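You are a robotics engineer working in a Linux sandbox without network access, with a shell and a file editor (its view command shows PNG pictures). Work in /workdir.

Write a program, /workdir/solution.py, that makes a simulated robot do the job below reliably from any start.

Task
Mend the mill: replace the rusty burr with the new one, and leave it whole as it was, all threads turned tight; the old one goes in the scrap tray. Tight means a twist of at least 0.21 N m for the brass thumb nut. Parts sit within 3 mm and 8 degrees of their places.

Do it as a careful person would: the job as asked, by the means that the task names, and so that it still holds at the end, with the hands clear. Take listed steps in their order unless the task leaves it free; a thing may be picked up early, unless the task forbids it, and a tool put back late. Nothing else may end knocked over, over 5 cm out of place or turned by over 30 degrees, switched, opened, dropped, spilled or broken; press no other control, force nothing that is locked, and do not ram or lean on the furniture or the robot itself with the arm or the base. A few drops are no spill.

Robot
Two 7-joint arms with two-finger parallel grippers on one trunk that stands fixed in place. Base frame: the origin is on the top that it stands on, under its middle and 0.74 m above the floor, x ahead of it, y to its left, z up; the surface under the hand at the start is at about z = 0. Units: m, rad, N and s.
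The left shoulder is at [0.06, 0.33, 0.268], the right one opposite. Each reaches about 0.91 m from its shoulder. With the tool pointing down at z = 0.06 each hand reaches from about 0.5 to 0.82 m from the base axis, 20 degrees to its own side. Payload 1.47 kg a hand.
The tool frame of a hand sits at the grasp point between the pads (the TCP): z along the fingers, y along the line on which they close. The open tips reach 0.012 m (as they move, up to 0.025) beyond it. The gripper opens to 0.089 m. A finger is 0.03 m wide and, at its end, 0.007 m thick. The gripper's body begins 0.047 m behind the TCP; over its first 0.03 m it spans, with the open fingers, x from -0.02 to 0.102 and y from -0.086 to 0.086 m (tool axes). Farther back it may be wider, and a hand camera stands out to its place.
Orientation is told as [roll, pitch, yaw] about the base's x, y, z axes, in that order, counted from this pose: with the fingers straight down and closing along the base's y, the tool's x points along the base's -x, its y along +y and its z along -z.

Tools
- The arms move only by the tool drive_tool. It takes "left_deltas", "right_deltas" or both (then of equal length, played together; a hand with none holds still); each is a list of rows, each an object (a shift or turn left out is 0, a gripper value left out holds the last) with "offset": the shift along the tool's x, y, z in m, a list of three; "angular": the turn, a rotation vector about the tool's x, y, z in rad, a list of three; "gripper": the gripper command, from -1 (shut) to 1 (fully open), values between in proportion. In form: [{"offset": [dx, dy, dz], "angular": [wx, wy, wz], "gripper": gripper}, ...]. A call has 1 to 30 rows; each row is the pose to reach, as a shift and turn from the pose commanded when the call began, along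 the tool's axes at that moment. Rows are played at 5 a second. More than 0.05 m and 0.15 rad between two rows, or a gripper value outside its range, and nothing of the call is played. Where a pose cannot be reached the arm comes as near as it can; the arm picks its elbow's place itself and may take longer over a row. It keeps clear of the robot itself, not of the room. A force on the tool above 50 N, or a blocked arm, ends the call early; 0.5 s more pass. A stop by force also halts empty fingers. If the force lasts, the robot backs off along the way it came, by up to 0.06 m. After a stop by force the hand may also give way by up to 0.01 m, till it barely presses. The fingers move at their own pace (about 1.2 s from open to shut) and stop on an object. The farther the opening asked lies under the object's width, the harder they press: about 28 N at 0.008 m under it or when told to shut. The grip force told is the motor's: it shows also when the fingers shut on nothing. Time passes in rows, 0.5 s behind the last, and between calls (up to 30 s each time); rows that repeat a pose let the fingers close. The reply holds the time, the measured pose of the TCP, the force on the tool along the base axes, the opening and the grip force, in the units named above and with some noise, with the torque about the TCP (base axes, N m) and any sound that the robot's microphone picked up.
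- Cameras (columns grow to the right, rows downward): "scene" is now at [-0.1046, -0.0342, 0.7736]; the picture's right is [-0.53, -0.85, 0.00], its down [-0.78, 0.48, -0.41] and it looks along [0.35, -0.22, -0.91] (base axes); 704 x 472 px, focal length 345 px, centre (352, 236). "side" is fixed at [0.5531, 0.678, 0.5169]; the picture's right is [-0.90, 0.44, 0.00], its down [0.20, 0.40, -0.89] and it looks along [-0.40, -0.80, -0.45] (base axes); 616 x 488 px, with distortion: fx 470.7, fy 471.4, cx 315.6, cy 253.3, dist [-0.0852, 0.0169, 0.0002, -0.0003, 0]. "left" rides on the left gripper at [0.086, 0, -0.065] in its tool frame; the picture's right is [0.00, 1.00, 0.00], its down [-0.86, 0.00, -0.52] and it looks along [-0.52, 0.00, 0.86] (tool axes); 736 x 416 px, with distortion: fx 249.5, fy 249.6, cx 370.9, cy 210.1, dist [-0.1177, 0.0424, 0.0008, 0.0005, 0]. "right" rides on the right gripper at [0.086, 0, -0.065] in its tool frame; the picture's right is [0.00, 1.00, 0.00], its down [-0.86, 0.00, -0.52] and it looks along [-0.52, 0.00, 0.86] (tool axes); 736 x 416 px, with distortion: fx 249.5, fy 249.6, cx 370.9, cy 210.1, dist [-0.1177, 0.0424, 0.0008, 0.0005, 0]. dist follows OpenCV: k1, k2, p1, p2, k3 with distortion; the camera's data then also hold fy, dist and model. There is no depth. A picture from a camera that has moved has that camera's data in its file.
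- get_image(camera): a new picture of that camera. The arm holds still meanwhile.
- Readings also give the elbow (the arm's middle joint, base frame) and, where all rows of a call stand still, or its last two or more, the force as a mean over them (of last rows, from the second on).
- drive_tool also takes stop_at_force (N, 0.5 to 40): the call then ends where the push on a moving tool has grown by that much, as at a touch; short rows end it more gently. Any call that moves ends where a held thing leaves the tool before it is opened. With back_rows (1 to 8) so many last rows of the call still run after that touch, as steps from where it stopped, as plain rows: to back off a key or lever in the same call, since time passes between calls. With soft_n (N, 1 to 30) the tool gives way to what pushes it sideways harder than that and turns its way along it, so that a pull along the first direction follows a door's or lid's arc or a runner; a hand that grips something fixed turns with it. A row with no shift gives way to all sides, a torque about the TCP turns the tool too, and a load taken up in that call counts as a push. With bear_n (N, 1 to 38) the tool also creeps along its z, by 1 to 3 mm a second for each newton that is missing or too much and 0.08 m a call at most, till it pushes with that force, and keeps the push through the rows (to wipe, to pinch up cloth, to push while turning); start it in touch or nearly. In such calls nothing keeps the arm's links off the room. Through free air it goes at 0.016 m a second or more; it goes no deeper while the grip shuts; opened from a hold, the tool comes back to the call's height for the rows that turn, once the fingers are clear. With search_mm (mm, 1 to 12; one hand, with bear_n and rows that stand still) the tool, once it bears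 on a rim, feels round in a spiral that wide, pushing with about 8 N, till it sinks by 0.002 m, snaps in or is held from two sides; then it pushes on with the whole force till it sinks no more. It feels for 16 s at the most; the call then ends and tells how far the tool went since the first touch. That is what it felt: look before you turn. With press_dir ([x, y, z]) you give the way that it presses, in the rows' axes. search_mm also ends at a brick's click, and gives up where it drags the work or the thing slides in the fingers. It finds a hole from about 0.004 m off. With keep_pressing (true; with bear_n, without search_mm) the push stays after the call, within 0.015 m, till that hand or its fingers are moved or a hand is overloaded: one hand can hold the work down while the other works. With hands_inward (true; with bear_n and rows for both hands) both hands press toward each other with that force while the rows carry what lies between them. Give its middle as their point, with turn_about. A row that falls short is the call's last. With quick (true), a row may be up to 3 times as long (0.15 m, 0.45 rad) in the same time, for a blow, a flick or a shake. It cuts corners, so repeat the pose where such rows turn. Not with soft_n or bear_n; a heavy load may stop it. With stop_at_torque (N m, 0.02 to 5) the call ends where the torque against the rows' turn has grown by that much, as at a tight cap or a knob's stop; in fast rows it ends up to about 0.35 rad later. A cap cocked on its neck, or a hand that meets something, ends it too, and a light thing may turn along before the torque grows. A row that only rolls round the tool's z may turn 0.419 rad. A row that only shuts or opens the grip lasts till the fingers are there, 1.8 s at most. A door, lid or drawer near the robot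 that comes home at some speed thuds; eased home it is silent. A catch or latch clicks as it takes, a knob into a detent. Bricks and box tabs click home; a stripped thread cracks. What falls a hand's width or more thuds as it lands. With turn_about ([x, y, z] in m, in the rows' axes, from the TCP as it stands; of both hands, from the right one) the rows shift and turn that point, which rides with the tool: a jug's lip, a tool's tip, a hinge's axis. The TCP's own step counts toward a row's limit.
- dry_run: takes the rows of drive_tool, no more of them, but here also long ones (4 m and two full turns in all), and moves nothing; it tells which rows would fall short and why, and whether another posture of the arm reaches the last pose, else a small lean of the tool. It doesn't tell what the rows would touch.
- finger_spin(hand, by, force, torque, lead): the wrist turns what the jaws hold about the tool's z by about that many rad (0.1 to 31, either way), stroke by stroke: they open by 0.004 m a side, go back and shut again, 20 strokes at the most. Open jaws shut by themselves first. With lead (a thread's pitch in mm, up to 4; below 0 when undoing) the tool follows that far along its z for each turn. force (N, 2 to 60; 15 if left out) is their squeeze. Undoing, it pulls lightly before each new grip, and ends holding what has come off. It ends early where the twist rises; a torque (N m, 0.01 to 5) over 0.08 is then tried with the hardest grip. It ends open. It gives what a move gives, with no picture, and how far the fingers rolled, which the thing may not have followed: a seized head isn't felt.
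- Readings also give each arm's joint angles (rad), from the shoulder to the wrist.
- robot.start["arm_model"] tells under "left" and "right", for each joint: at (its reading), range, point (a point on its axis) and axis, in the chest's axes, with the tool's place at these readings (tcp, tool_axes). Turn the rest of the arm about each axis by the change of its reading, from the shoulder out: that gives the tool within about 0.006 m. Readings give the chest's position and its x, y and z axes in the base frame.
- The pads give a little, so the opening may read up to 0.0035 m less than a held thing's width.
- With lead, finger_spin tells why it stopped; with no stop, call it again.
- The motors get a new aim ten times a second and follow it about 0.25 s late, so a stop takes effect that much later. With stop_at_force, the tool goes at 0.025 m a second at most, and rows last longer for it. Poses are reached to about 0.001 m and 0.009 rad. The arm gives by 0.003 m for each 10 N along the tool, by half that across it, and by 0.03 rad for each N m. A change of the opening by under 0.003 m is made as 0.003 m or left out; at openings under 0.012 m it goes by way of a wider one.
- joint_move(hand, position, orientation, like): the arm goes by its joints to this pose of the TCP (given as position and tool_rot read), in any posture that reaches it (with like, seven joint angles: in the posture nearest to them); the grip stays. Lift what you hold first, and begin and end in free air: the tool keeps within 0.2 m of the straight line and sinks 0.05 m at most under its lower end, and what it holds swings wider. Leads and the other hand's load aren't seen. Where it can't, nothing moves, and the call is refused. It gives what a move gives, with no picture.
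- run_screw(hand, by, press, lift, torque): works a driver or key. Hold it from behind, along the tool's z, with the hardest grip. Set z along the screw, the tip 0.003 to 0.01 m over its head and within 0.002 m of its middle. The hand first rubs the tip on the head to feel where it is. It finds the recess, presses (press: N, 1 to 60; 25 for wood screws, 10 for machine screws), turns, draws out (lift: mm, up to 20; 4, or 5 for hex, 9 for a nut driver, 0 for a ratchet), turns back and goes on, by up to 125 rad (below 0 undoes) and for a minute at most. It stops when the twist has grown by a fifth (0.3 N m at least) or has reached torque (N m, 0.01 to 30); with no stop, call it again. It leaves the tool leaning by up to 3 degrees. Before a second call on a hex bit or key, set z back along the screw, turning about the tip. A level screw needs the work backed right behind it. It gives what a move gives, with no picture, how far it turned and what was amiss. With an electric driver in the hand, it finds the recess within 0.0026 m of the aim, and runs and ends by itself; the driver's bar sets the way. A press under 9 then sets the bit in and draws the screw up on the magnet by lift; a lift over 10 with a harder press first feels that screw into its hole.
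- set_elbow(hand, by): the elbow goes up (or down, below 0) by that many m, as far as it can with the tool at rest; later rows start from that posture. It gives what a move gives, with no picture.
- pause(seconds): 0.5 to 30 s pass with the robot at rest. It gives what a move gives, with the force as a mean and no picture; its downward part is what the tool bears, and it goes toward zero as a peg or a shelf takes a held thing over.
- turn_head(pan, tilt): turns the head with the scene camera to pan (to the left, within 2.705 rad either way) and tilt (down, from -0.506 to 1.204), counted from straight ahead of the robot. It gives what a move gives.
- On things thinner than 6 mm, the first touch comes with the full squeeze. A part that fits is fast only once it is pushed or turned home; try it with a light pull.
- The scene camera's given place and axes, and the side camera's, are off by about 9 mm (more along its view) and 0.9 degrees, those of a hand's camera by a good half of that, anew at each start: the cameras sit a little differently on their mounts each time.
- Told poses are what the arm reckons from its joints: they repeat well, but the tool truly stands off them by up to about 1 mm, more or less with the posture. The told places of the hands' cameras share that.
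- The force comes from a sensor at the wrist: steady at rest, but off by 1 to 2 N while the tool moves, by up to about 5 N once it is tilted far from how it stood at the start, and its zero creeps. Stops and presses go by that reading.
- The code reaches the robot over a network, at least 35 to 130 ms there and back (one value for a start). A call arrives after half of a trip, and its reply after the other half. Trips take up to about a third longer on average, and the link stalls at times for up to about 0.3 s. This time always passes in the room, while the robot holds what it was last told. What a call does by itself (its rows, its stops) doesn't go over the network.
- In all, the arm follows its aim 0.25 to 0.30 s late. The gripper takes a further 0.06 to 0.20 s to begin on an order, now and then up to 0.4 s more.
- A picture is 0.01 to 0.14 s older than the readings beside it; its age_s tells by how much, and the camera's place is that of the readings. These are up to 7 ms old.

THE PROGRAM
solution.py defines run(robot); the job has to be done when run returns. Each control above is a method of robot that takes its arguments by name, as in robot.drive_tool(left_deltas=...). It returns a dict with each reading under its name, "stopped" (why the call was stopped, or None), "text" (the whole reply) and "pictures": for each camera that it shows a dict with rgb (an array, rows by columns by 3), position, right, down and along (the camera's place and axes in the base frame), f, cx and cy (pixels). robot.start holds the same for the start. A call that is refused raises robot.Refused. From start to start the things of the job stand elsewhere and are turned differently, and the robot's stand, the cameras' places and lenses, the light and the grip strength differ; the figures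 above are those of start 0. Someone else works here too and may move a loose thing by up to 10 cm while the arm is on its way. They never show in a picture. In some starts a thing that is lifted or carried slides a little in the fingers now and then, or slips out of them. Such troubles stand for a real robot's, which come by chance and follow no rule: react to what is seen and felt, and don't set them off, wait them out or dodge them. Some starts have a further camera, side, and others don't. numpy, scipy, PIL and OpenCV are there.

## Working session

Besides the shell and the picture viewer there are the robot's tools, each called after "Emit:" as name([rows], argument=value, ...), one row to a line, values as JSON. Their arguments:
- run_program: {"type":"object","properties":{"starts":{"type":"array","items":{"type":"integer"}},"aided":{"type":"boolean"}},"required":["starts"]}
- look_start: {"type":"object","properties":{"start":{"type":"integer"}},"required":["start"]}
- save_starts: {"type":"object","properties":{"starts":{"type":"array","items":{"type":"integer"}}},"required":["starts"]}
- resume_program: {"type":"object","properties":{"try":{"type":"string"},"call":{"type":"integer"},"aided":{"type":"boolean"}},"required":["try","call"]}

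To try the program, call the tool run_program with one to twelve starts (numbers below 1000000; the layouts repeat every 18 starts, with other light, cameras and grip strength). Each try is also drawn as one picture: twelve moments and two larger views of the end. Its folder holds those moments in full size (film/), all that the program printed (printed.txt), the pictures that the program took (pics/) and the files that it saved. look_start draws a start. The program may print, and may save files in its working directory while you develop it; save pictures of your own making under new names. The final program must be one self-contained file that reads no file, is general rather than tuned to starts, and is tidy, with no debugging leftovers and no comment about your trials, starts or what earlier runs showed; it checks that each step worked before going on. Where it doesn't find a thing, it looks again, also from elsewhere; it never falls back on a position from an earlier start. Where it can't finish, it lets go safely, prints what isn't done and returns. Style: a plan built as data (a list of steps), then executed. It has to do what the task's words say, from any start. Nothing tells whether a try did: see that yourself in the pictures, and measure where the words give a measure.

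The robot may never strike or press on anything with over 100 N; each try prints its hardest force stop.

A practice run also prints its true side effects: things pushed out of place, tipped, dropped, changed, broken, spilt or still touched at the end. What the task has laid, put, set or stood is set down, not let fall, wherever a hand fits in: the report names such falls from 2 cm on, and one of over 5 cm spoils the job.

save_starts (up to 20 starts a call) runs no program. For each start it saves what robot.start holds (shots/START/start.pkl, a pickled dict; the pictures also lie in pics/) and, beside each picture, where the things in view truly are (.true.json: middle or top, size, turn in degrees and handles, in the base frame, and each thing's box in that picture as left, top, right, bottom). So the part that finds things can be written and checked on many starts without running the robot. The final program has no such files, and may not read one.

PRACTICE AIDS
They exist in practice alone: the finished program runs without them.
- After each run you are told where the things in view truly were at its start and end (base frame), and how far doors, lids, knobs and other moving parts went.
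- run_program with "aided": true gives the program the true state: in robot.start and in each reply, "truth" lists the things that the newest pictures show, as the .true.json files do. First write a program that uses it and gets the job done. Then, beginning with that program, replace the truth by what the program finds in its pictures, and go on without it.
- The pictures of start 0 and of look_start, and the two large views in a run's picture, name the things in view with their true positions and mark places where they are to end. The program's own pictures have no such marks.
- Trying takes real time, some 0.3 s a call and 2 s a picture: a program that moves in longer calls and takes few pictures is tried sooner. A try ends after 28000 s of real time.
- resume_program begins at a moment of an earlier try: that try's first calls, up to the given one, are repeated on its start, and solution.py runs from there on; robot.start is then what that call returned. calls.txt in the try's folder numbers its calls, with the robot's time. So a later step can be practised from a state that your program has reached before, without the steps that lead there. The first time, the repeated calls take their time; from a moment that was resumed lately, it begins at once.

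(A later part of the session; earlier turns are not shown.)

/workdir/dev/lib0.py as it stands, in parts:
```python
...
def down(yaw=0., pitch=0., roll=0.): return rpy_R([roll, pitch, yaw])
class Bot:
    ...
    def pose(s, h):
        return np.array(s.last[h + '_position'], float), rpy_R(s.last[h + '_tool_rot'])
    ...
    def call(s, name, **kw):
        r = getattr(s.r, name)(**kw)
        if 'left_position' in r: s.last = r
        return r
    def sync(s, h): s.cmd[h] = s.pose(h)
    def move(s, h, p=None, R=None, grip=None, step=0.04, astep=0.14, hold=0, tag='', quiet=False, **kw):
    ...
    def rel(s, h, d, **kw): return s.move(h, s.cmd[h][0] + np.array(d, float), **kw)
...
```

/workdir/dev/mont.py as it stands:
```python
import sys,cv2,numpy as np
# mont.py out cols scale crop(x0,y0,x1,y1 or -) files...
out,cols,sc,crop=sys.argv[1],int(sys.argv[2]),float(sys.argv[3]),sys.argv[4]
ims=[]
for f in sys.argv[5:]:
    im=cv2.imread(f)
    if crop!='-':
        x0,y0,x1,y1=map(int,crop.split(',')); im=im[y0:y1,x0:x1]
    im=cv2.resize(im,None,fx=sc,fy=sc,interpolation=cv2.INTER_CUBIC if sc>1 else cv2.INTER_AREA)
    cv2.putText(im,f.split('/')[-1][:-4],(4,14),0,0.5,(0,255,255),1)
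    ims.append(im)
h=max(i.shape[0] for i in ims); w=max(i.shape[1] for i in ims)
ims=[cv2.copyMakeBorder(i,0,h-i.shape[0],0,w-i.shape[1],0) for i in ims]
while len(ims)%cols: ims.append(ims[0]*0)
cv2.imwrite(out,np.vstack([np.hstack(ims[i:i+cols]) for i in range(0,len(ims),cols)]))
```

View /workdir/v/m.png

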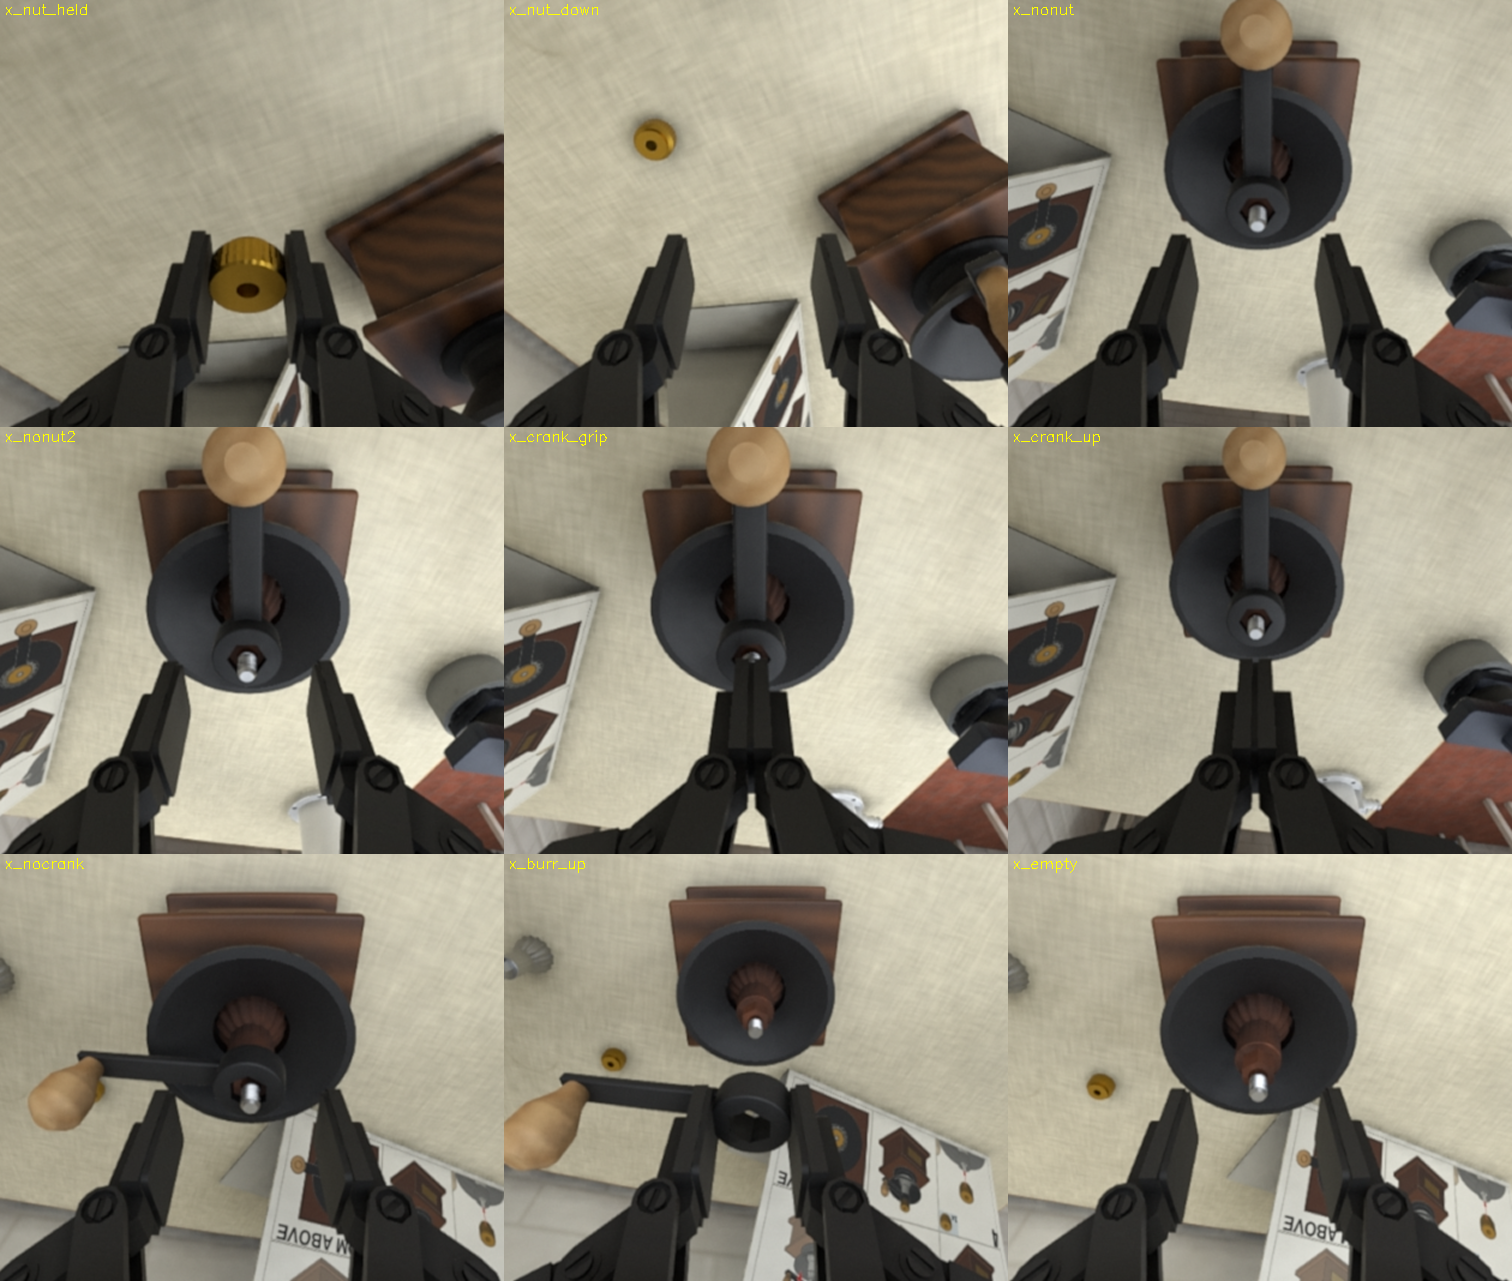

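```bash
cd /workdir; cat > dev/e5.py <<'EOF'
def dry(b, h, poses):
    p0, Rc = b.cmd[h]
    rows = [dict(offset=list(Rc.T @ (np.array(p) - p0)), angular=list(Rot.from_matrix(Rc.T @ R).as_rotvec())) for p, R in poses]
    try:
        r = b.r.dry_run(**{h + '_deltas': rows})
    except b.r.Refused as e:
        print('refused', e); return
    return r
def run(robot):
    b = Bot(robot)
    h = 'right'
    b.move('left', [0.3, 0.3, 0.4], down(-0.5))
    r = dry(b, h, [([0.4, -0.4, 0.3], down(-1.0))]); print(r)
    r = dry(b, h, [([0.4, -0.4, 0.3], down(-1.0)), ([1.0, -0.4, 0.3], down(-1.0))]); print(r)
    r = dry(b, h, [([0.4, -0.4, 0.3], down(1.0))]); print(r)
    r = b.call('joint_move', hand=h, position=[0.4, -0.33, 0.3], orientation=[0, 0, 3.14], like=[0, -0.4, 0, 2.1, 0, 1.4, 0]); b.sync(h); print(r['text'])
    for rr in (0.24, 0.21, 0.19, 0.16, 0.135):
        for z in (0.3, 0.17, 0.05):
            r = dry(b, h, [([0.06 + rr, -0.33, 0.3], down(3.14)), ([0.06 + rr, -0.33, z], down(3.14))]); print(rr, z, r['text'])
    b.move(h, [0.36, -0.2, 0.2], down(3.14))
    for i in range(3): b.call('pause', seconds=0.5); print(b.pose(h)[0] - b.cmd[h][0])
    for ax in range(3):
        for s in (1,) * 6 + (-1,) * 9 + (1,) * 3:
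            d = np.zeros(3); d[ax] = s * 0.0004
            b.rel(h, d, quiet=True); print(ax, np.round(1000 * (b.cmd[h][0] - [0.36, -0.2, 0.2]), 1), np.round(1000 * (b.pose(h)[0] - [0.36, -0.2, 0.2]), 1), b.last[h + '_tool_rot'])
EOF
cat dev/lib0.py dev/e5.py > solution.py
```

```text
(no output)
```

Emit:
run_program(starts=[7])

```text
start 7: the program ran to its end; ended at 62 s after 78 calls; force stops 0; side effects: none; picture: runs/006_start7/film.png
truly, at the start (base frame, m): coffee mill middle [0.309, -0.104, 0.083], turned -75.0 degrees; new burr middle [0.368, -0.341, 0.029], turned 75.0 degrees; mill crank middle [0.318, -0.141, 0.161], turned -75.0 degrees; brass thumb nut middle [0.309, -0.104, 0.162], turned -75.0 degrees; rusty burr middle [0.309, -0.104, 0.123], turned -75.0 degrees; scrap top [0.34, -0.49, 0.004], turned -90.0 degrees; scrap tray middle [0.34, -0.49, 0.013], turned -90.0 degrees; leaflet middle [0.588, 0.157, 0.133], turned -104.0 degrees
truly, at the end (base frame, m): coffee mill middle [0.309, -0.104, 0.083], turned -75.0 degrees; new burr middle [0.368, -0.341, 0.029], turned 75.0 degrees; mill crank middle [0.318, -0.141, 0.161], turned -75.0 degrees; brass thumb nut middle [0.309, -0.104, 0.162], turned -75.0 degrees; rusty burr middle [0.309, -0.104, 0.123], turned -75.0 degrees; scrap top [0.34, -0.49, 0.004], turned -90.0 degrees; scrap tray middle [0.34, -0.49, 0.013], turned -90.0 degrees; leaflet middle [0.588, 0.157, 0.133], turned -104.0 degrees
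 ] [1.7 0.3 0.5] [0.0, 0.0, -3.142]
0 [ 1.2  0.  -0. ] [ 0.7 -0.3  0.5] [0.0, 0.0, -3.142]
0 [ 0.8  0.  -0. ] [ 0.8 -0.3  0.6] [0.0, 0.0, -3.142]
0 [ 0.4  0.  -0. ] [ 0.8 -0.3  0.6] [0.0, 0.0, -3.142]
0 [ 0.  0. -0.] [-0.7  0.   0.5] [0.0, 0.0, -3.142]
0 [-0.4  0.  -0. ] [-0.6  0.   0.5] [0.0, 0.0, -3.142]
0 [-0.8  0.  -0. ] [-0.6  0.   0.5] [0.0, 0.0, -3.142]
0 [-1.2  0.  -0. ] [-1.6 -0.5  0.3] [0.0, 0.0, -3.142]
0 [-0.8  0.  -0. ] [-1.6 -0.4  0.3] [0.0, 0.0, -3.142]
0 [-0.4  0.  -0. ] [-0.5  0.2  0.3] [0.0, 0.0, -3.142]
0 [ 0.  0. -0.] [-0.6  0.2  0.3] [0.0, 0.0, -3.142]
1 [ 0.   0.4 -0. ] [-0.5  0.2  0.3] [0.0, 0.0, -3.142]
1 [ 0.   0.8 -0. ] [-0.5  0.2  0.3] [0.0, 0.0, -3.142]
1 [ 0.   1.2 -0. ] [-0.2  1.5  0.3] [0.0, 0.0, -3.142]
1 [ 0.   1.6 -0. ] [-0.2  1.4  0.3] [0.0, 0.0, -3.142]
1 [ 0.  2. -0.] [-0.2  1.4  0.3] [0.0, 0.0, -3.142]
1 [ 0.   2.4 -0. ] [-0.7  2.2  1.2] [0.0, 0.0, -3.142]
1 [ 0.  2. -0.] [-0.8  2.1  1. ] [0.0, 0.0, -3.142]
1 [ 0.   1.6 -0. ] [-0.4  1.5  1.1] [0.0, 0.0, -3.142]
1 [ 0.   1.2 -0. ] [-0.4  1.5  1.2] [0.0, 0.0, -3.142]
1 [ 0.   0.8 -0. ] [0.2 0.3 1.2] [0.0, 0.0, -3.142]
1 [ 0.   0.4 -0. ] [-0.7  0.   1.1] [0.0, 0.0, -3.142]
1 [ 0.  0. -0.] [-0.7  0.   1.1] [0.0, 0.0, -3.142]
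1 [ 0.  -0.4 -0. ] [-0.3 -1.   0.9] [0.0, 0.0, -3.142]
1 [ 0.  -0.8 -0. ] [-0.3 -0.9  0.9] [0.0, 0.0, -3.142]
1 [ 0.  -1.2 -0. ] [-0.3 -0.9  0.9] [0.0, 0.0, -3.142]
1 [ 0.  -0.8 -0. ] [-0.3 -0.9  0.9] [0.0, 0.0, -3.142]
1 [ 0.  -0.4 -0. ] [-0.3 -0.9  0.9] [0.0, 0.0, -3.142]
1 [ 0.  0. -0.] [-0.6  0.3  0.9] [0.0, 0.0, -3.142]
2 [0.  0.  0.4] [-0.6  0.2  0.9] [0.0, 0.0, -3.142]
2 [0.  0.  0.8] [-0.6  0.2  0.9] [0.0, 0.0, -3.142]
2 [0.  0.  1.2] [-0.7  0.2  2.1] [0.0, 0.0, -3.142]
2 [0.  0.  1.6] [-0.7  0.2  1.9] [0.0, 0.0, -3.142]
2 [0. 0. 2.] [-0.7  0.2  3. ] [0.0, 0.0, -3.142]
2 [0.  0.  2.4] [-0.7  0.2  2.9] [0.0, 0.0, -3.142]
2 [0. 0. 2.] [-0.7  0.2  2.9] [0.0, 0.0, -3.142]
2 [0.  0.  1.6] [-0.7  0.2  2.9] [0.0, 0.0, -3.142]
2 [0.  0.  1.2] [-0.6  0.1  1.7] [0.0, 0.0, -3.142]
2 [0.  0.  0.8] [-0.5  0.1  1.9] [0.0, 0.0, -3.142]
2 [0.  0.  0.4] [-0.7 -0.1  0.7] [0.0, 0.0, -3.142]
2 [ 0.  0. -0.] [-0.7 -0.1  0.9] [0.0, 0.0, -3.142]
2 [ 0.   0.  -0.4] [-0.7 -0.1  0.8] [0.0, 0.0, -3.142]
2 [ 0.   0.  -0.8] [-0.7  0.  -0.5] [0.0, 0.0, -3.142]
2 [ 0.   0.  -1.2] [-0.7  0.  -0.3] [0.0, 0.0, -3.142]
2 [ 0.   0.  -0.8] [-0.7  0.  -0.3] [0.0, 0.0, -3.142]
2 [ 0.   0.  -0.4] [-0.7  0.  -0.3] [0.0, 0.0, -3.142]
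2 [ 0.  0. -0.] [-0.7  0.1  0.9] [0.0, 0.0, -3.142]
```

```bash
cd /workdir; cut -c1-520 runs/006_start7/printed.txt | head -48
```

```text
[2.6]  e=[-0.2  0.2 -0.3] left p=[0.2998, 0.3002, 0.3997] r=[0.001, 0.0, -0.499] F=[-0.2, -0.3, 0.3] T=[0.04, -0.03, 0.01] w=0.0889 gf=0.1 q7=-3.056 stop=None
{'stopped': None, 'text': 'every row is in reach', 'every row is in reach': '', 'pictures': {}}
{'stopped': None, 'text': 'right hand would fall short: row 2 (row 2: joint 7 at its end (1 is at the shoulder); short by 0.478 m and 0.0 rad; no clear posture reaches the last pose from here)', 'right hand would fall short': 'row 2 (row 2: joint 7 at its end (1 is at the shoulder); short by 0.478 m and 0.0 rad; no clear posture reaches the last pose from here)', 'pictures': {}}
{'stopped': None, 'text': 'every row is in reach', 'every row is in reach': '', 'pictures': {}}
clock: 6.8
left_position: [0.2998, 0.3003, 0.3996]
left_tool_rot: [0.0, 0.0, -0.499]
left_force: [0.1, -0.1, -0.1]
left_torque: [0.01, 0.01, 0.0]
left_width: 0.0889
left_gripper_force: 0.0
left_joint angles: [0.923, -0.869, -0.398, 2.15, -0.311, 1.81, -3.058]
left_elbow: [-0.04, 0.4961, 0.4939]
right_position: [0.4001, -0.3298, 0.2994]
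right_tool_rot: [0.002, -0.002, 3.136]
right_force: [-0.2, -0.2, 0.1]
right_torque: [0.04, -0.04, 0.01]
right_width: 0.0889
right_gripper_force: 0.1
right_joint angles: [-0.01, -0.473, 0.01, 2.285, 0.003, 1.332, 0.002]
right_elbow: [-0.0271, -0.329, 0.5531]
chest position: [0.0, 0.0001, 0.268]
chest axes: [[1.0, 0.0, 0.0], [0.0, 1.0, 0.0], [0.0, 0.0, 1.0]]
0.24 0.3 every row is in reach
0.24 0.17 every row is in reach
0.24 0.05 every row is in reach
0.21 0.3 every row is in reach
0.21 0.17 every row is in reach
0.21 0.05 every row is in reach
0.19 0.3 every row is in reach
0.19 0.17 every row is in reach
0.19 0.05 every row is in reach
0.16 0.3 every row is in reach
0.16 0.17 every row is in reach
0.16 0.05 right hand would fall short: row 2 (row 2: joint 2, 4 at its end (1 is at the shoulder); short by 0.018 m and 0.0 rad; another posture of the arm reaches the last pose)
0.135 0.3 every row is in reach
0.135 0.17 every row is in reach
0.135 0.05 right hand would fall short: row 2 (row 2: joint 2, 4 at its end (1 is at the shoulder); short by 0.054 m and 0.0 rad; another posture of the arm reaches the last pose)
[10.5]  e=[-0.8  0.5  0.4] right p=[0.3592, -0.1995, 0.2004] r=[0.002, -0.002, -3.142] F=[0.0, 0.1, 0.3] T=[-0.01, -0.01, 0.0] w=0.0889 gf=0.0 q7=0.293 stop=None
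[-0.0005  0.0002  0.0007]
[-0.0005  0.0002  0.0007]
[-0.0005  0.0002  0.0007]
0 [ 0.4  0.  -0. ] [-0.5  0.2  0.7] [0.0, 0.0, -3.142]
0 [ 0.8  0.  -0. ] [ 0.9 -0.5  0.6] [0.0, 0.0, -3.142]
0 [ 1.2  0.  -0. ] [ 0.8 -0.5  0.7] [0.0, 0.0, -3.142]
0 [ 1.6  0.  -0. ] [ 0.8 -0.5  0.7] [0.0, 0.0, -3.142]
0 [ 2.  0. -0.] [1.8 0.4 0.5] [0.0, 0.0, -3.142]
0 [ 2.4  0.  -0. ] [1.7 0.3 0.5] [0.0, 0.0, -3.142]
```

```bash
cd /workdir; cat > dev/lib1.py <<'EOF'
import numpy as np, cv2, math, pickle
from scipy.spatial.transform import Rotation as Rot
R0 = np.diag([-1., 1., -1.])
SH = {'right': np.array([0.06, -0.33]), 'left': np.array([0.06, 0.33])}
def wrap(a, p=2 * math.pi): return (a + p / 2) % p - p / 2
def rpy_R(rpy): return Rot.from_euler('xyz', rpy).as_matrix() @ R0
def down(yaw=0., pitch=0., roll=0.): return rpy_R([roll, pitch, yaw])
def rpy_of(R): return Rot.from_matrix(R @ R0).as_euler('xyz')
def things(r):
    t = r.get('truth') or []
    return {x['name']: x for x in t}
def tt(r, *names):
    for n, t in things(r).items():
        if not names or any(k in n for k in names): print('      ', n, t.get('centre'), t.get('yaw'), t.get('tilt'), t.get('foot_top_z'))
def extra(r):
    print('   >>', [l for l in r['text'].split('\n') if not l.startswith(('left_', 'right_', 'chest', 'clock'))])
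class Arm:
    def __init__(s, robot, h):
        s.r = robot; s.h = h; s.last = robot.start; s.sync()
    def __getitem__(s, k): return s.last[s.h + '_' + k]
    def pose(s): return np.array(s['position'], float), rpy_R(s['tool_rot'])
    def sync(s): s.p, s.R = s.pose()
    def show(s, tag=''):
        print(f"[{s.last['clock']:.1f}] {tag} p={s['position']} r={s['tool_rot']} F={s['force']} T={s['torque']} w={s['width']} gf={s['gripper_force']} q37={s['joint angles'][2]},{s['joint angles'][6]} {str(s.last['stopped'] or '')[:70]}")
    def call(s, name, **kw):
        r = getattr(s.r, name)(**kw); s.last = r; return r
    def rows(s, poses):
        return [dict(offset=list(s.R.T @ (p - s.p)), angular=list(Rot.from_matrix(s.R.T @ R).as_rotvec())) for p, R in poses]
    def follow(s, poses, grip=None, tag='', quiet=False, **kw):
        while poses:
            n = 1
            while n < min(30, len(poses)) and Rot.from_matrix(s.R.T @ poses[n][1]).magnitude() < 2.6: n += 1
            part, poses = poses[:n], poses[n:]
            rows = s.rows(part)
            if grip is not None:
                for r in rows: r['gripper'] = float(np.clip(grip / 0.089 * 2 - 1, -1, 1))
            r = s.call('drive_tool', **{s.h + '_deltas': rows}, **kw)
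            s.p, s.R = part[-1]
            e = s.pose()[0] - s.p
            if r['stopped'] or 'bear_n' in kw or np.linalg.norm(e) > 0.004:
                s.show(tag + f' e={np.round(e*1000,1)}')
                if not r['stopped'] and 'bear_n' not in kw and 'stop_at_force' not in kw: print(r['text'][-400:]); raise RuntimeError('short')
                s.sync(); return r
        if not quiet: s.show(tag + f' e={np.round(e*1000,1)}')
        return r
    def line(s, p=None, R=None, step=0.04, astep=0.14, hold=0, **kw):
        p = s.p if p is None else np.array(p, float); R = s.R if R is None else R
        w = Rot.from_matrix(s.R.T @ R).as_rotvec()
        n = max(1, math.ceil(np.linalg.norm(p - s.p) / step), math.ceil(np.linalg.norm(w) / astep))
        poses = [(s.p + (p - s.p) * k / n, s.R @ Rot.from_rotvec(w * k / n).as_matrix()) for k in range(1, n + 1)]
        return s.follow(poses + poses[-1:] * hold, **kw)
    def rel(s, d, **kw): return s.line(s.p + np.array(d, float), **kw)
    def az(s, p): return math.atan2(p[1] - SH[s.h][1], p[0] - SH[s.h][0])
    def psi(s, p, yaw): return wrap(yaw - s.az(p) - math.pi)
    def yaw_of(s, p, psi=0.): return wrap(s.az(p) + math.pi + psi)
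    def travel(s, p, yaw, pitch=0., **kw):
        p = np.array(p, float); sh = SH[s.h]
        ro, pi0, y0 = rpy_of(s.R)
        q7 = s['joint angles'][6] * (-1 if s.h == 'right' else 1)
        ps0 = q7 + wrap(s.psi(s.p, y0) - q7)
        a = np.array([np.linalg.norm(s.p[:2] - sh), s.az(s.p), s.p[2], ps0, pi0, ro])
        b = np.array([np.linalg.norm(p[:2] - sh), s.az(p), p[2], s.psi(p, yaw), pitch, 0])
        d = b - a
        n = max(1, math.ceil(math.hypot(d[0], d[2], d[1] * max(a[0], b[0])) / 0.04), math.ceil(math.hypot(d[1] + d[3], d[4], d[5]) / 0.13))
        poses = []
        for k in range(1, n + 1):
            r, az, z, ps, pt, rl = a + d * k / n
            poses.append((np.array([sh[0] + r * math.cos(az), sh[1] + r * math.sin(az), z]), down(az + math.pi + ps, pt, rl)))
        return s.follow(poses, **kw)
    def reset(s, p, yaw):
        sg = 1 if s.h == 'right' else -1
        r = s.call('joint_move', hand=s.h, position=list(p), orientation=[0, 0, wrap(yaw)], like=[sg * s.az(p), -0.4, 0, 2.2, 0, 1.4, -sg * s.psi(p, yaw)])
        s.p, s.R = np.array(p, float), down(yaw); s.show(f'reset e={np.round((s.pose()[0]-s.p)*1000,1)}'); return r
    def grip(s, w, tag='grip'): return s.follow([(s.p, s.R)], grip=w, tag=tag)
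    def spin(s, **kw):
        r = s.call('finger_spin', hand=s.h, **kw); s.sync(); s.show('spin'); extra(r); return r
    def pic(s, name=None, cam=None):
        cam = cam or s.h
        r = s.r.get_image(camera=cam); p = r['pictures'][cam]
        if name:
            cv2.imwrite(f'x_{name}.png', p['rgb'][:, :, ::-1])
            pickle.dump(dict(pic=p, last={k: v for k, v in s.last.items() if k != 'pictures'}, truth=r.get('truth')), open(f'x_{name}.pkl', 'wb'))
        return r
EOF
cat > dev/e6.py <<'EOF'
def run(robot):
    a = Arm(robot, 'right'); l = Arm(robot, 'left')
    T = things(robot.start)
    m = np.array(T['coffee mill']['centre'][:2]); yaw = math.radians(T['coffee mill']['yaw'])
    l.reset([0.3, 0.5, 0.42], l.yaw_of([0.3, 0.5], 0))
    a.reset([0.36, -0.25, 0.36], a.yaw_of([0.36, -0.25])); a.pic('over0')
    M = lambda z: [m[0], m[1], z]
    a.travel(M(0.26), a.yaw_of(m, -2), grip=0.05)
    for i, (ps, z) in enumerate([(-2, 0.26), (-2, 0.2), (-1, 0.2), (0, 0.2), (1, 0.2), (2, 0.2), (2, 0.26), (0, 0.26), (0, 0.18)]):
        a.travel(M(z), a.yaw_of(m, ps)); a.pic(f'cal{i}')
    a.grip(0.0); a.pic('nut_grip')
    a.line(R=down(a.yaw_of(m, 0.3)), astep=0.01, stop_at_torque=0.15)
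    a.line(R=down(a.yaw_of(m, 0.3)), astep=0.02, stop_at_torque=0.1)
    a.line(R=down(a.yaw_of(m, 0.3)), astep=0.02, stop_at_torque=0.1)
    tt(a.pic(), 'nut', 'mill')
    for i in range(3):
        r = a.spin(by=-31, force=15, lead=-1.25)
        tt(a.pic(f'spin{i}'), 'nut', 'mill')
        if a['width'] < 0.033: break
    a.rel([0, 0, 0.03]); a.pic('nut_up')
    a.rel([0, 0, 0.03])
    a.reset(M(0.26), a.yaw_of(m)); a.pic('nut_up2')
    N = np.array([0.45, -0.25])
    a.travel([*N, 0.24], a.yaw_of(N)); a.line([*N, 0.035])
    a.rel([0, 0, -0.02], step=0.002, stop_at_force=3); tt(a.pic('nut_touch'), 'nut')
    a.grip(0.05); a.rel([0, 0, 0.03]); tt(a.pic('nut_down'), 'nut')
    a.line([*N, 0.24])
    cy = yaw + math.pi if abs(a.psi(m, yaw + math.pi)) < 2.2 else yaw
    a.travel(M(0.24), cy); a.line(M(0.2)); tt(a.pic('nonut'), 'crank')
    a.line(M(0.166)); a.pic('nonut2')
    a.grip(0.0); tt(a.pic('crank_grip'), 'crank', 'rusty')
    a.rel([0, 0, 0.03], step=0.003, stop_at_force=10); tt(a.pic('crank_up'), 'crank', 'rusty')
    a.rel([0, 0, 0.04]); a.call('pause', seconds=1); a.show(); tt(a.pic('crank_up2'), 'crank', 'rusty')
    C = np.array([0.52, -0.42])
    a.travel([*C, 0.24], a.yaw_of(C, 1.0)); a.line([*C, 0.045]); a.pic('crank_low')
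    a.rel([0, 0, -0.03], step=0.002, stop_at_force=3); tt(a.pic('crank_touch'), 'crank')
    a.grip(0.05); a.rel([0, 0, 0.03]); tt(a.pic('crank_down'), 'crank')
    a.rel([0, 0, 0.04]); a.pic('crank_down2')
    a.line([*C, 0.24])
    a.travel(M(0.24), a.yaw_of(m)); a.line(M(0.19)); tt(a.pic('nocrank'), 'rusty')
    a.travel(M(0.19), a.yaw_of(m, 0.5)); a.pic('nocrank1')
    a.grip(0.04); a.line(M(0.17))
    a.line(M(0.149), stop_at_force=4); tt(a.pic('nocrank2'), 'rusty')
    a.grip(0.0); tt(a.pic('burr_grip'), 'rusty')
    a.rel([0, 0, 0.08], step=0.004, stop_at_force=10); tt(a.pic('burr_up'), 'rusty', 'coffee')
    a.rel([0, 0, 0.02]); a.call('pause', seconds=1); a.show(); a.pic('burr_up2')
    S = np.array(T['scrap tray']['centre'][:2])
    a.travel([*S, 0.25], a.yaw_of(S)); a.pic('tray'); a.line([*S, 0.075])
    a.rel([0, 0, -0.03], step=0.003, stop_at_force=3); tt(a.pic('burr_tray'), 'rusty')
    a.grip(0.05); a.line([*S, 0.25]); a.pic('tray2')
    a.travel(M(0.25), a.yaw_of(m)); a.line(M(0.19)); tt(a.pic('empty'))
    a.travel(M(0.19), a.yaw_of(m, 1.5)); a.pic('empty2')
    a.line(M(0.25))
    B = np.array(T['new burr']['centre'][:2])
    a.travel([*B, 0.25], a.yaw_of(B, -1)); a.line([*B, 0.13]); a.pic('nb0')
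    for i, ps in enumerate((-1, -0.5, 0, 0.5)):
        a.travel([*B, 0.09], a.yaw_of(B, ps)); a.pic(f'nb{i+1}')
EOF
cat dev/lib1.py dev/e6.py > solution.py
```

```text
(no output)
```

Emit:
run_program(starts=[7], aided=true)

```text
start 7: the program ran to its end; ended at 346 s after 112 calls; force stops 0; side effects: none; picture: runs/007_start7/film.png
truly, at the start (base frame, m): coffee mill middle [0.309, -0.104, 0.083], turned -75.0 degrees; new burr middle [0.368, -0.341, 0.029], turned 75.0 degrees; mill crank middle [0.318, -0.141, 0.161], turned -75.0 degrees; brass thumb nut middle [0.309, -0.104, 0.162], turned -75.0 degrees; rusty burr middle [0.309, -0.104, 0.123], turned -75.0 degrees; scrap top [0.34, -0.49, 0.004], turned -90.0 degrees; scrap tray middle [0.34, -0.49, 0.013], turned -90.0 degrees; leaflet middle [0.588, 0.157, 0.133], turned -104.0 degrees
truly, at the end (base frame, m): coffee mill middle [0.308, -0.103, 0.083], turned -75.0 degrees; new burr middle [0.368, -0.341, 0.029], turned 75.0 degrees; mill crank middle [0.547, -0.393, 0.021], turned 45.0 degrees; brass thumb nut middle [0.519, -0.422, 0.023], turned -108.0 degrees; rusty burr middle [0.34, -0.49, 0.033], turned -179.0 degrees; scrap top [0.34, -0.49, 0.004], turned -90.0 degrees; scrap tray middle [0.34, -0.49, 0.013], turned -90.0 degrees
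] F=[0.0, 0.3, -1.5] T=[-0.05, -0.01, 0.0] w=0.0231 gf=28.1 q37=-0.469,0.103 stopped in row 7 (right hand): the force on the tool changed by as muc
       rusty burr [0.341, -0.491, 0.033] -179.0 0 [0.004, 0.061]
[320.9] grip e=[0.  0.5 0.2] p=[0.3404, -0.4898, 0.0593] r=[0.0, -0.003, 2.62] F=[0.2, 0.3, 0.2] T=[-0.04, 0.01, 0.0] w=0.0499 gf=0.0 q37=-0.468,0.106 
[322.7]  e=[-1.2  0.6  0.1] p=[0.3388, -0.4894, 0.2501] r=[0.0, -0.002, 2.621] F=[0.1, 0.2, 0.0] T=[-0.03, -0.01, -0.01] w=0.0499 gf=0.1 q37=-0.332,0.176 
[325.8]  e=[-1.1  0.2  0. ] p=[0.3079, -0.1038, 0.25] r=[0.003, 0.0, -2.405] F=[0.2, -0.1, 0.3] T=[0.03, 0.01, 0.0] w=0.0499 gf=0.0 q37=0.166,-0.068 
[326.9]  e=[-0.9  0.6 -0.6] p=[0.3081, -0.1034, 0.1894] r=[0.002, 0.0, -2.408] F=[-0.2, 0.4, -0.2] T=[-0.05, -0.05, 0.0] w=0.0499 gf=0.0 q37=0.183,-0.066 
       coffee mill [0.308, -0.103, 0.083] -75.0 0 [0.0, 0.165]
       new burr [0.368, -0.341, 0.029] 75.0 0 [0.0, 0.057]
       mill crank [0.547, -0.393, 0.021] 45.0 0 [0.0, 0.042]
       brass thumb nut [0.519, -0.422, 0.023] -108.0 0 [0.014, 0.031]
       rusty burr [0.34, -0.49, 0.033] -179.0 0 [0.004, 0.061]
       scrap None -90.0 None None
       leaflet [0.588, 0.157, 0.133] -104.0 0 [0.0, 0.265]
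       scrap tray [0.34, -0.49, 0.013] -90.0 0 [0.0, 0.025]
[330.1]  e=[-0.9  0.3  0.3] p=[0.3081, -0.1037, 0.1903] r=[0.004, 0.0, -0.902] F=[0.1, -0.1, 0.0] T=[0.01, -0.01, -0.01] w=0.0499 gf=0.0 q37=-0.054,-1.478 
[331.4]  e=[-1.2  0.2 -0.4] p=[0.3078, -0.1038, 0.2496] r=[0.004, 0.0, -0.906] F=[-0.3, 0.2, 0.2] T=[-0.03, -0.05, -0.01] w=0.0497 gf=0.1 q37=-0.047,-1.475 
[337.9]  e=[-1.   0.2  0. ] p=[0.367, -0.3408, 0.25] r=[0.001, 0.0, 2.103] F=[0.2, 0.1, 0.2] T=[-0.02, 0.01, 0.0] w=0.0499 gf=0.0 q37=0.066,0.967 
[339.2]  e=[-0.1  0.8 -0.2] p=[0.3679, -0.3402, 0.1298] r=[0.003, -0.002, 2.105] F=[0.1, 0.0, 0.0] T=[0.01, 0.0, 0.0] w=0.0499 gf=0.0 q37=0.086,0.967 
[340.4]  e=[0.1 0.3 0.1] p=[0.3681, -0.3407, 0.0901] r=[0.0, 0.0, 2.105] F=[0.0, 0.1, 0.1] T=[-0.02, -0.02, -0.01] w=0.0499 gf=0.0 q37=0.093,0.97 
[342.1]  e=[0.  0.3 0.2] p=[0.368, -0.3407, 0.0902] r=[0.0, 0.002, 2.606] F=[0.2, 0.0, -0.1] T=[-0.01, 0.02, 0.01] w=0.0499 gf=0.1 q37=0.01,0.499 
[343.7]  e=[-0.1  0.4  0. ] p=[0.3679, -0.3406, 0.09] r=[0.0, 0.001, 3.11] F=[0.5, 0.0, -0.2] T=[0.01, 0.06, 0.0] w=0.0499 gf=0.0 q37=-0.07,0.023 
[345.4]  e=[-0.2  0.4 -0.3] p=[0.3678, -0.3406, 0.0897] r=[0.002, 0.001, -2.675] F=[-0.1, 0.0, 0.1] T=[0.0, -0.03, 0.0] w=0.0499 gf=0.1 q37=-0.15,-0.447
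```

```bash
cd /workdir; cut -c1-200 runs/007_start7/printed.txt | sed -n '12,75p'
```

```text
[29.0]  e=[-0.4  0.1 -0.4] p=[0.3086, -0.1039, 0.1796] r=[0.0, -0.002, -2.405] F=[0.2, -0.5, 0.5] T=[0.07, 0.02, 0.0] w=0.0499 gf=0.1 q37=0.326,-0.129 
[30.8] grip e=[-0.8  0.2 -0.3] p=[0.3082, -0.1038, 0.1797] r=[0.0, -0.002, -2.405] F=[-1.1, 0.9, 0.6] T=[0.04, 0.05, 0.03] w=0.0299 gf=27.7 q37=0.326,-0.129 
[32.1]  e=[-0.8  0.2 -0.3] p=[0.3082, -0.1038, 0.1797] r=[0.0, -0.002, -2.393] F=[-0.4, 0.1, 0.4] T=[0.02, 0.01, 0.14] w=0.0299 gf=28.5 q37=0.325,-0.14 stopped in row 3 (right hand): the torque grew b
[33.1]  e=[0. 0. 0.] p=[0.3082, -0.1038, 0.1797] r=[0.0, -0.001, -2.382] F=[-0.1, -0.5, 0.3] T=[0.09, 0.05, 0.12] w=0.0299 gf=27.9 q37=0.321,-0.15 stopped in row 3 (right hand): the torque grew by the
[34.3]  e=[0. 0. 0.] p=[0.3082, -0.1038, 0.1797] r=[0.0, -0.002, -2.379] F=[0.4, -0.4, 0.0] T=[0.11, 0.09, 0.09] w=0.0299 gf=27.7 q37=0.321,-0.154 stopped in row 3 (right hand): the torque grew by the
       coffee mill [0.309, -0.104, 0.083] -75.0 0 [0.0, 0.165]
       mill crank [0.318, -0.141, 0.161] -75.0 0 [0.14, 0.182]
       brass thumb nut [0.309, -0.104, 0.162] -74.0 0 [0.154, 0.171]
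[101.0] spin p=[0.3087, -0.1035, 0.1826] r=[0.002, -0.012, 0.407] F=[-0.1, -0.3, 0.0] T=[0.05, -0.02, 0.0] w=0.0447 gf=0.0 q37=-0.152,-2.745 
   >> ['fingers rolled: -15.359', 'strokes: 6']
       coffee mill [0.309, -0.104, 0.083] -75.0 0 [0.0, 0.165]
       mill crank [0.319, -0.143, 0.158] -75.0 6 [0.131, 0.185]
       brass thumb nut [0.309, -0.104, 0.166] 86.0 0 [0.157, 0.174]
[163.7] spin p=[0.3085, -0.1039, 0.1845] r=[0.014, -0.005, 0.403] F=[0.2, 0.2, -0.2] T=[-0.03, 0.03, 0.0] w=0.0447 gf=0.0 q37=-0.18,-2.747 
   >> ['fingers rolled: -12.566', 'strokes: 5']
       coffee mill [0.309, -0.104, 0.083] -75.0 0 [0.0, 0.165]
       mill crank [0.319, -0.143, 0.158] -75.0 6 [0.131, 0.185]
       brass thumb nut [0.309, -0.104, 0.168] 87.0 0 [0.16, 0.177]
[249.3] spin p=[0.3082, -0.1036, 0.1874] r=[-0.016, 0.01, -2.356] F=[0.4, 0.1, 0.1] T=[-0.01, 0.05, 0.01] w=0.0447 gf=0.1 q37=0.267,-0.178 
   >> ['fingers rolled: -13.998', 'strokes: 7']
       coffee mill [0.308, -0.103, 0.083] -75.0 0 [0.0, 0.165]
       mill crank [0.319, -0.142, 0.158] -75.0 6 [0.131, 0.185]
       brass thumb nut [0.308, -0.104, 0.17] 131.0 0 [0.161, 0.178]
[250.3]  e=[ 0.1 -0.2  0. ] p=[0.3083, -0.1038, 0.2174] r=[-0.016, 0.01, -2.356] F=[0.4, 0.5, -0.3] T=[-0.08, 0.04, 0.01] w=0.0447 gf=0.0 q37=0.255,-0.178 
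[251.4]  e=[0.1 0.2 1.4] p=[0.3083, -0.1034, 0.2488] r=[-0.016, 0.012, -2.356] F=[0.3, 0.5, 0.2] T=[-0.08, 0.03, 0.0] w=0.0447 gf=0.0 q37=0.244,-0.176 
[252.6] reset e=[-0.2  0.  -0.1] p=[0.3088, -0.104, 0.2599] r=[0.0, 0.002, -2.405] F=[0.3, 0.3, 0.0] T=[-0.03, 0.03, 0.0] w=0.0447 gf=0.0 q37=0.021,-0.009 
[255.4]  e=[-0.7  0.2  0. ] p=[0.4493, -0.2498, 0.24] r=[-0.002, 0.002, -2.939] F=[0.4, 0.4, 0.0] T=[-0.06, 0.05, 0.0] w=0.0447 gf=0.0 q37=-0.211,0.049 
[258.1]  e=[-0.2 -0.3  0.7] p=[0.4498, -0.2503, 0.0357] r=[-0.002, 0.002, -2.939] F=[0.4, 0.3, -0.2] T=[-0.04, 0.06, 0.0] w=0.0447 gf=0.1 q37=-0.202,-0.051 
[260.3]  e=[-0.1  0.   8.6] p=[0.4499, -0.25, 0.0236] r=[0.0, 0.002, -2.939] F=[0.1, 0.2, 0.2] T=[-0.05, 0.07, -0.01] w=0.0447 gf=0.0 q37=-0.194,-0.063 stopped in row 8 (right hand): the force on the 
       brass thumb nut [0.308, -0.104, 0.17] 131.0 0 [0.161, 0.178]
[261.8] grip e=[0. 0. 0.] p=[0.4499, -0.25, 0.0236] r=[-0.002, 0.002, -2.939] F=[0.3, 0.1, -0.4] T=[-0.01, 0.04, 0.0] w=0.0499 gf=0.1 q37=-0.194,-0.063 
[262.6]  e=[-0.4 -0.1  0.3] p=[0.4495, -0.2501, 0.0539] r=[0.0, 0.004, -2.941] F=[0.4, 0.3, -0.3] T=[-0.04, 0.05, 0.0] w=0.0499 gf=0.0 q37=-0.208,-0.03 
       brass thumb nut [0.308, -0.104, 0.17] 131.0 0 [0.161, 0.178]
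[264.5]  e=[ 0.3 -0.1  0.3] p=[0.4503, -0.2501, 0.2403] r=[-0.002, 0.004, -2.941] F=[0.0, 0.4, -0.3] T=[-0.06, -0.01, 0.0] w=0.0499 gf=0.1 q37=-0.182,0.042 
[267.6]  e=[ 0.6 -0.   0.3] p=[0.3096, -0.104, 0.2403] r=[0.004, 0.005, 1.835] F=[0.5, 0.4, 0.0] T=[-0.06, 0.05, 0.0] w=0.0499 gf=0.1 q37=0.304,1.909 
[268.5]  e=[0.6 0.1 0.2] p=[0.3096, -0.1039, 0.2002] r=[0.004, 0.004, 1.835] F=[0.7, 0.3, -0.1] T=[-0.03, 0.1, 0.01] w=0.0499 gf=0.2 q37=0.325,1.908 
       mill crank [0.319, -0.142, 0.158] -75.0 6 [0.131, 0.185]
[269.5]  e=[0.4 0.2 0.1] p=[0.3094, -0.1038, 0.1661] r=[0.002, 0.002, 1.834] F=[-0.2, 0.1, 0.1] T=[-0.02, -0.03, 0.01] w=0.0499 gf=0.1 q37=0.346,1.913 
[271.1] grip e=[0.2 0.2 0. ] p=[0.3092, -0.1038, 0.166] r=[0.002, 0.002, 1.834] F=[-0.4, 0.2, 0.2] T=[-0.01, 0.03, 0.0] w=0.0333 gf=28.9 q37=0.346,1.913 
       mill crank [0.319, -0.142, 0.158] -75.0 6 [0.131, 0.185]
       rusty burr [0.309, -0.103, 0.123] -75.0 0 [0.094, 0.151]
[274.0]  e=[0.4 0.1 0. ] p=[0.3094, -0.1039, 0.196] r=[0.0, 0.0, 1.834] F=[0.0, 0.3, -2.2] T=[0.01, 0.01, 0.0] w=0.0333 gf=28.4 q37=0.332,1.904 
       mill crank [0.319, -0.142, 0.188] -75.0 6 [0.161, 0.215]
       rusty burr [0.309, -0.103, 0.123] -75.0 0 [0.094, 0.151]
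[275.2]  e=[ 1.  -0.6  0.5] p=[0.31, -0.1046, 0.2365] r=[0.002, 0.0, 1.834] F=[0.1, 0.2, -2.2] T=[0.02, 0.01, -0.01] w=0.0333 gf=28.1 q37=0.314,1.899 
[276.9]  p=[0.3099, -0.1045, 0.2362] r=[0.002, 0.0, 1.836] F=[0.3, 0.2, -1.9] T=[0.02, 0.05, 0.0] w=0.0333 gf=27.9 q37=0.314,1.899 
       mill crank [0.32, -0.143, 0.228] -75.0 6 [0.201, 0.255]
       rusty burr [0.309, -0.103, 0.123] -75.0 0 [0.094, 0.151]
[281.1]  e=[ 0.1 -0.7 -0.6] p=[0.5201, -0.4207, 0.2394] r=[-0.002, -0.005, -2.342] F=[0.0, 0.4, -1.7] T=[-0.1, 0.02, 0.0] w=0.0333 gf=27.7 q37=-0.372,-0.99 
[282.9]  e=[ 0.4 -0.1 -0.1] p=[0.5204, -0.4201, 0.0449] r=[0.0, -0.005, -2.333] F=[-0.2, 0.7, -1.8] T=[-0.14, -0.02, 0.0] w=0.0333 gf=27.6 q37=-0.367,-1.14 
[286.1]  e=[0.1 0.3 9.9] p=[0.5201, -0.4197, 0.0249] r=[0.0, -0.003, -2.333] F=[-0.1, 0.3, -1.7] T=[-0.07, 0.01, 0.0] w=0.0333 gf=27.8 q37=-0.34,-1.164 stopped in row 12 (right hand): the force on the
       mill crank [0.547, -0.393, 0.021] 45.0 0 [0.0, 0.042]
[287.6] grip e=[0.3 0.  0.1] p=[0.5204, -0.4197, 0.025] r=[0.0, -0.003, -2.333] F=[0.1, 0.3, 0.0] T=[-0.04, 0.02, 0.0] w=0.0497 gf=0.1 q37=-0.342,-1.164 
[288.5]  e=[ 0.1 -0.6 -0.1] p=[0.5202, -0.4203, 0.0548] r=[0.0, -0.003, -2.333] F=[0.1, 0.3, 0.2] T=[-0.03, 0.01, 0.0] w=0.0497 gf=0.0 q37=-0.368,-1.127 
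       mill crank [0.547, -0.393, 0.021] 45.0 0 [0.0, 0.042]
[289.6]  e=[-0.1  0.2 -0.2] p=[0.52, -0.4195, 0.0947] r=[0.0, -0.003, -2.333] F=[0.0, 0.0, 0.1] T=[0.01, -0.01, 0.0] w=0.0497 gf=0.0 q37=-0.391,-1.082 
[291.3]  e=[ 0.3 -0.6 -0.5] p=[0.5203, -0.4206, 0.2395] r=[0.0, -0.003, -2.333] F=[0.4, 0.4, -0.2] T=[-0.05, 0.06, 0.0] w=0.0497 gf=0.1 q37=-0.393,-0.997 
[294.4]  e=[ 0.4 -0.3 -0.1] p=[0.3094, -0.1043, 0.2399] r=[0.002, 0.003, -2.405] F=[0.4, 0.5, -0.1] T=[-0.06, 0.06, 0.01] w=0.0497 gf=0.0 q37=0.133,-0.059 
[295.4]  e=[1.3 0.  0.5] p=[0.3103, -0.104, 0.1905] r=[0.0, 0.002, -2.405] F=[0.5, 0.5, 0.3] T=[-0.05, 0.07, 0.0] w=0.0497 gf=0.0 q37=0.143,-0.061 
       rusty burr [0.309, -0.103, 0.123] -75.0 0 [0.094, 0.151]
[297.1]  e=[ 1.  -0.1  0.2] p=[0.31, -0.1041, 0.1902] r=[0.0, 0.002, -1.908] F=[-0.1, 0.4, -0.1] T=[-0.05, -0.02, 0.0] w=0.0497 gf=0.0 q37=0.066,-0.525 
[298.5] grip e=[ 1.1 -0.2  0.1] p=[0.3101, -0.1042, 0.1901] r=[0.0, 0.002, -1.906] F=[0.1, 0.4, 0.1] T=[-0.05, 0.01, 0.0] w=0.0395 gf=0.0 q37=0.066,-0.527 
[299.4]  e=[ 0.8 -0.4  0.2] p=[0.3098, -0.1044, 0.1702] r=[0.0, 0.002, -1.908] F=[-0.1, 0.2, -0.1] T=[-0.04, -0.03, 0.01] w=0.0395 gf=0.1 q37=0.07,-0.527 
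[300.9]  e=[ 0.9 -0.6  0. ] p=[0.3099, -0.1046, 0.149] r=[0.0, 0.002, -1.906] F=[0.0, 0.3, 0.1] T=[-0.05, -0.02, 0.0] w=0.0395 gf=0.0 q37=0.073,-0.527 
```

```bash
cd /workdir; cut -c1-200 runs/007_start7/printed.txt | sed -n '76,88p'; R=runs/007_start7; python3 dev/mont.py v/m.png 3 1.6 220,110,520,380 $R/x_cal8.png $R/x_nocrank.png $R/x_nocrank2.png $R/x_burr_up2.png $R/x_empty.png $R/x_nb1.png $R/x_nb2.png $R/x_crank_down.png $R/x_burr_tray.png
```

```text
       rusty burr [0.309, -0.103, 0.123] -75.0 0 [0.094, 0.151]
[302.5] grip e=[-0.5  0.2 -0.2] p=[0.3085, -0.1038, 0.1488] r=[-0.002, 0.0, -1.904] F=[-3.3, 1.7, 0.5] T=[0.0, 0.03, 0.0] w=0.0237 gf=27.5 q37=0.073,-0.527 
       rusty burr [0.309, -0.103, 0.123] -76.0 0 [0.094, 0.151]
[308.2]  e=[ 0.8 -0.4 -0.4] p=[0.3098, -0.1044, 0.2286] r=[0.0, 0.002, -1.908] F=[0.3, 0.0, -1.7] T=[-0.01, 0.02, 0.0] w=0.0231 gf=28.3 q37=0.068,-0.531 
       coffee mill [0.308, -0.103, 0.083] -75.0 0 [0.0, 0.165]
       rusty burr [0.31, -0.104, 0.202] -77.0 1 [0.173, 0.231]
[309.2]  e=[ 0.8 -0.4 -0.2] p=[0.3098, -0.1044, 0.2488] r=[0.0, 0.002, -1.908] F=[0.2, 0.0, -1.4] T=[0.01, 0.0, 0.0] w=0.0231 gf=28.0 q37=0.068,-0.531 
[310.9]  p=[0.3097, -0.1043, 0.2484] r=[0.0, 0.002, -1.906] F=[0.2, 0.2, -2.0] T=[-0.02, 0.02, 0.0] w=0.0231 gf=27.9 q37=0.068,-0.531 
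[314.5]  e=[-0.4 -0.5 -1. ] p=[0.3396, -0.4905, 0.249] r=[-0.007, -0.002, 2.618] F=[0.1, 0.3, -1.9] T=[-0.05, 0.0, -0.01] w=0.0231 gf=27.3 q37=-0.354,0.18 
[317.1]  e=[-0.4  0.4 -0.9] p=[0.3396, -0.4896, 0.0741] r=[0.0, -0.003, 2.621] F=[0.2, 0.1, -1.5] T=[-0.01, 0.01, 0.0] w=0.0231 gf=27.0 q37=-0.459,0.127 
[319.2]  e=[ 0.4 -0.3 14.1] p=[0.3404, -0.4903, 0.0591] r=[0.0, -0.003, 2.62] F=[0.0, 0.3, -1.5] T=[-0.05, -0.01, 0.0] w=0.0231 gf=28.1 q37=-0.469,0.103 stopped in row 7 (right hand): the force on the
       rusty burr [0.341, -0.491, 0.033] -179.0 0 [0.004, 0.061]
[320.9] grip e=[0.  0.5 0.2] p=[0.3404, -0.4898, 0.0593] r=[0.0, -0.003, 2.62] F=[0.2, 0.3, 0.2] T=[-0.04, 0.01, 0.0] w=0.0499 gf=0.0 q37=-0.468,0.106 
```

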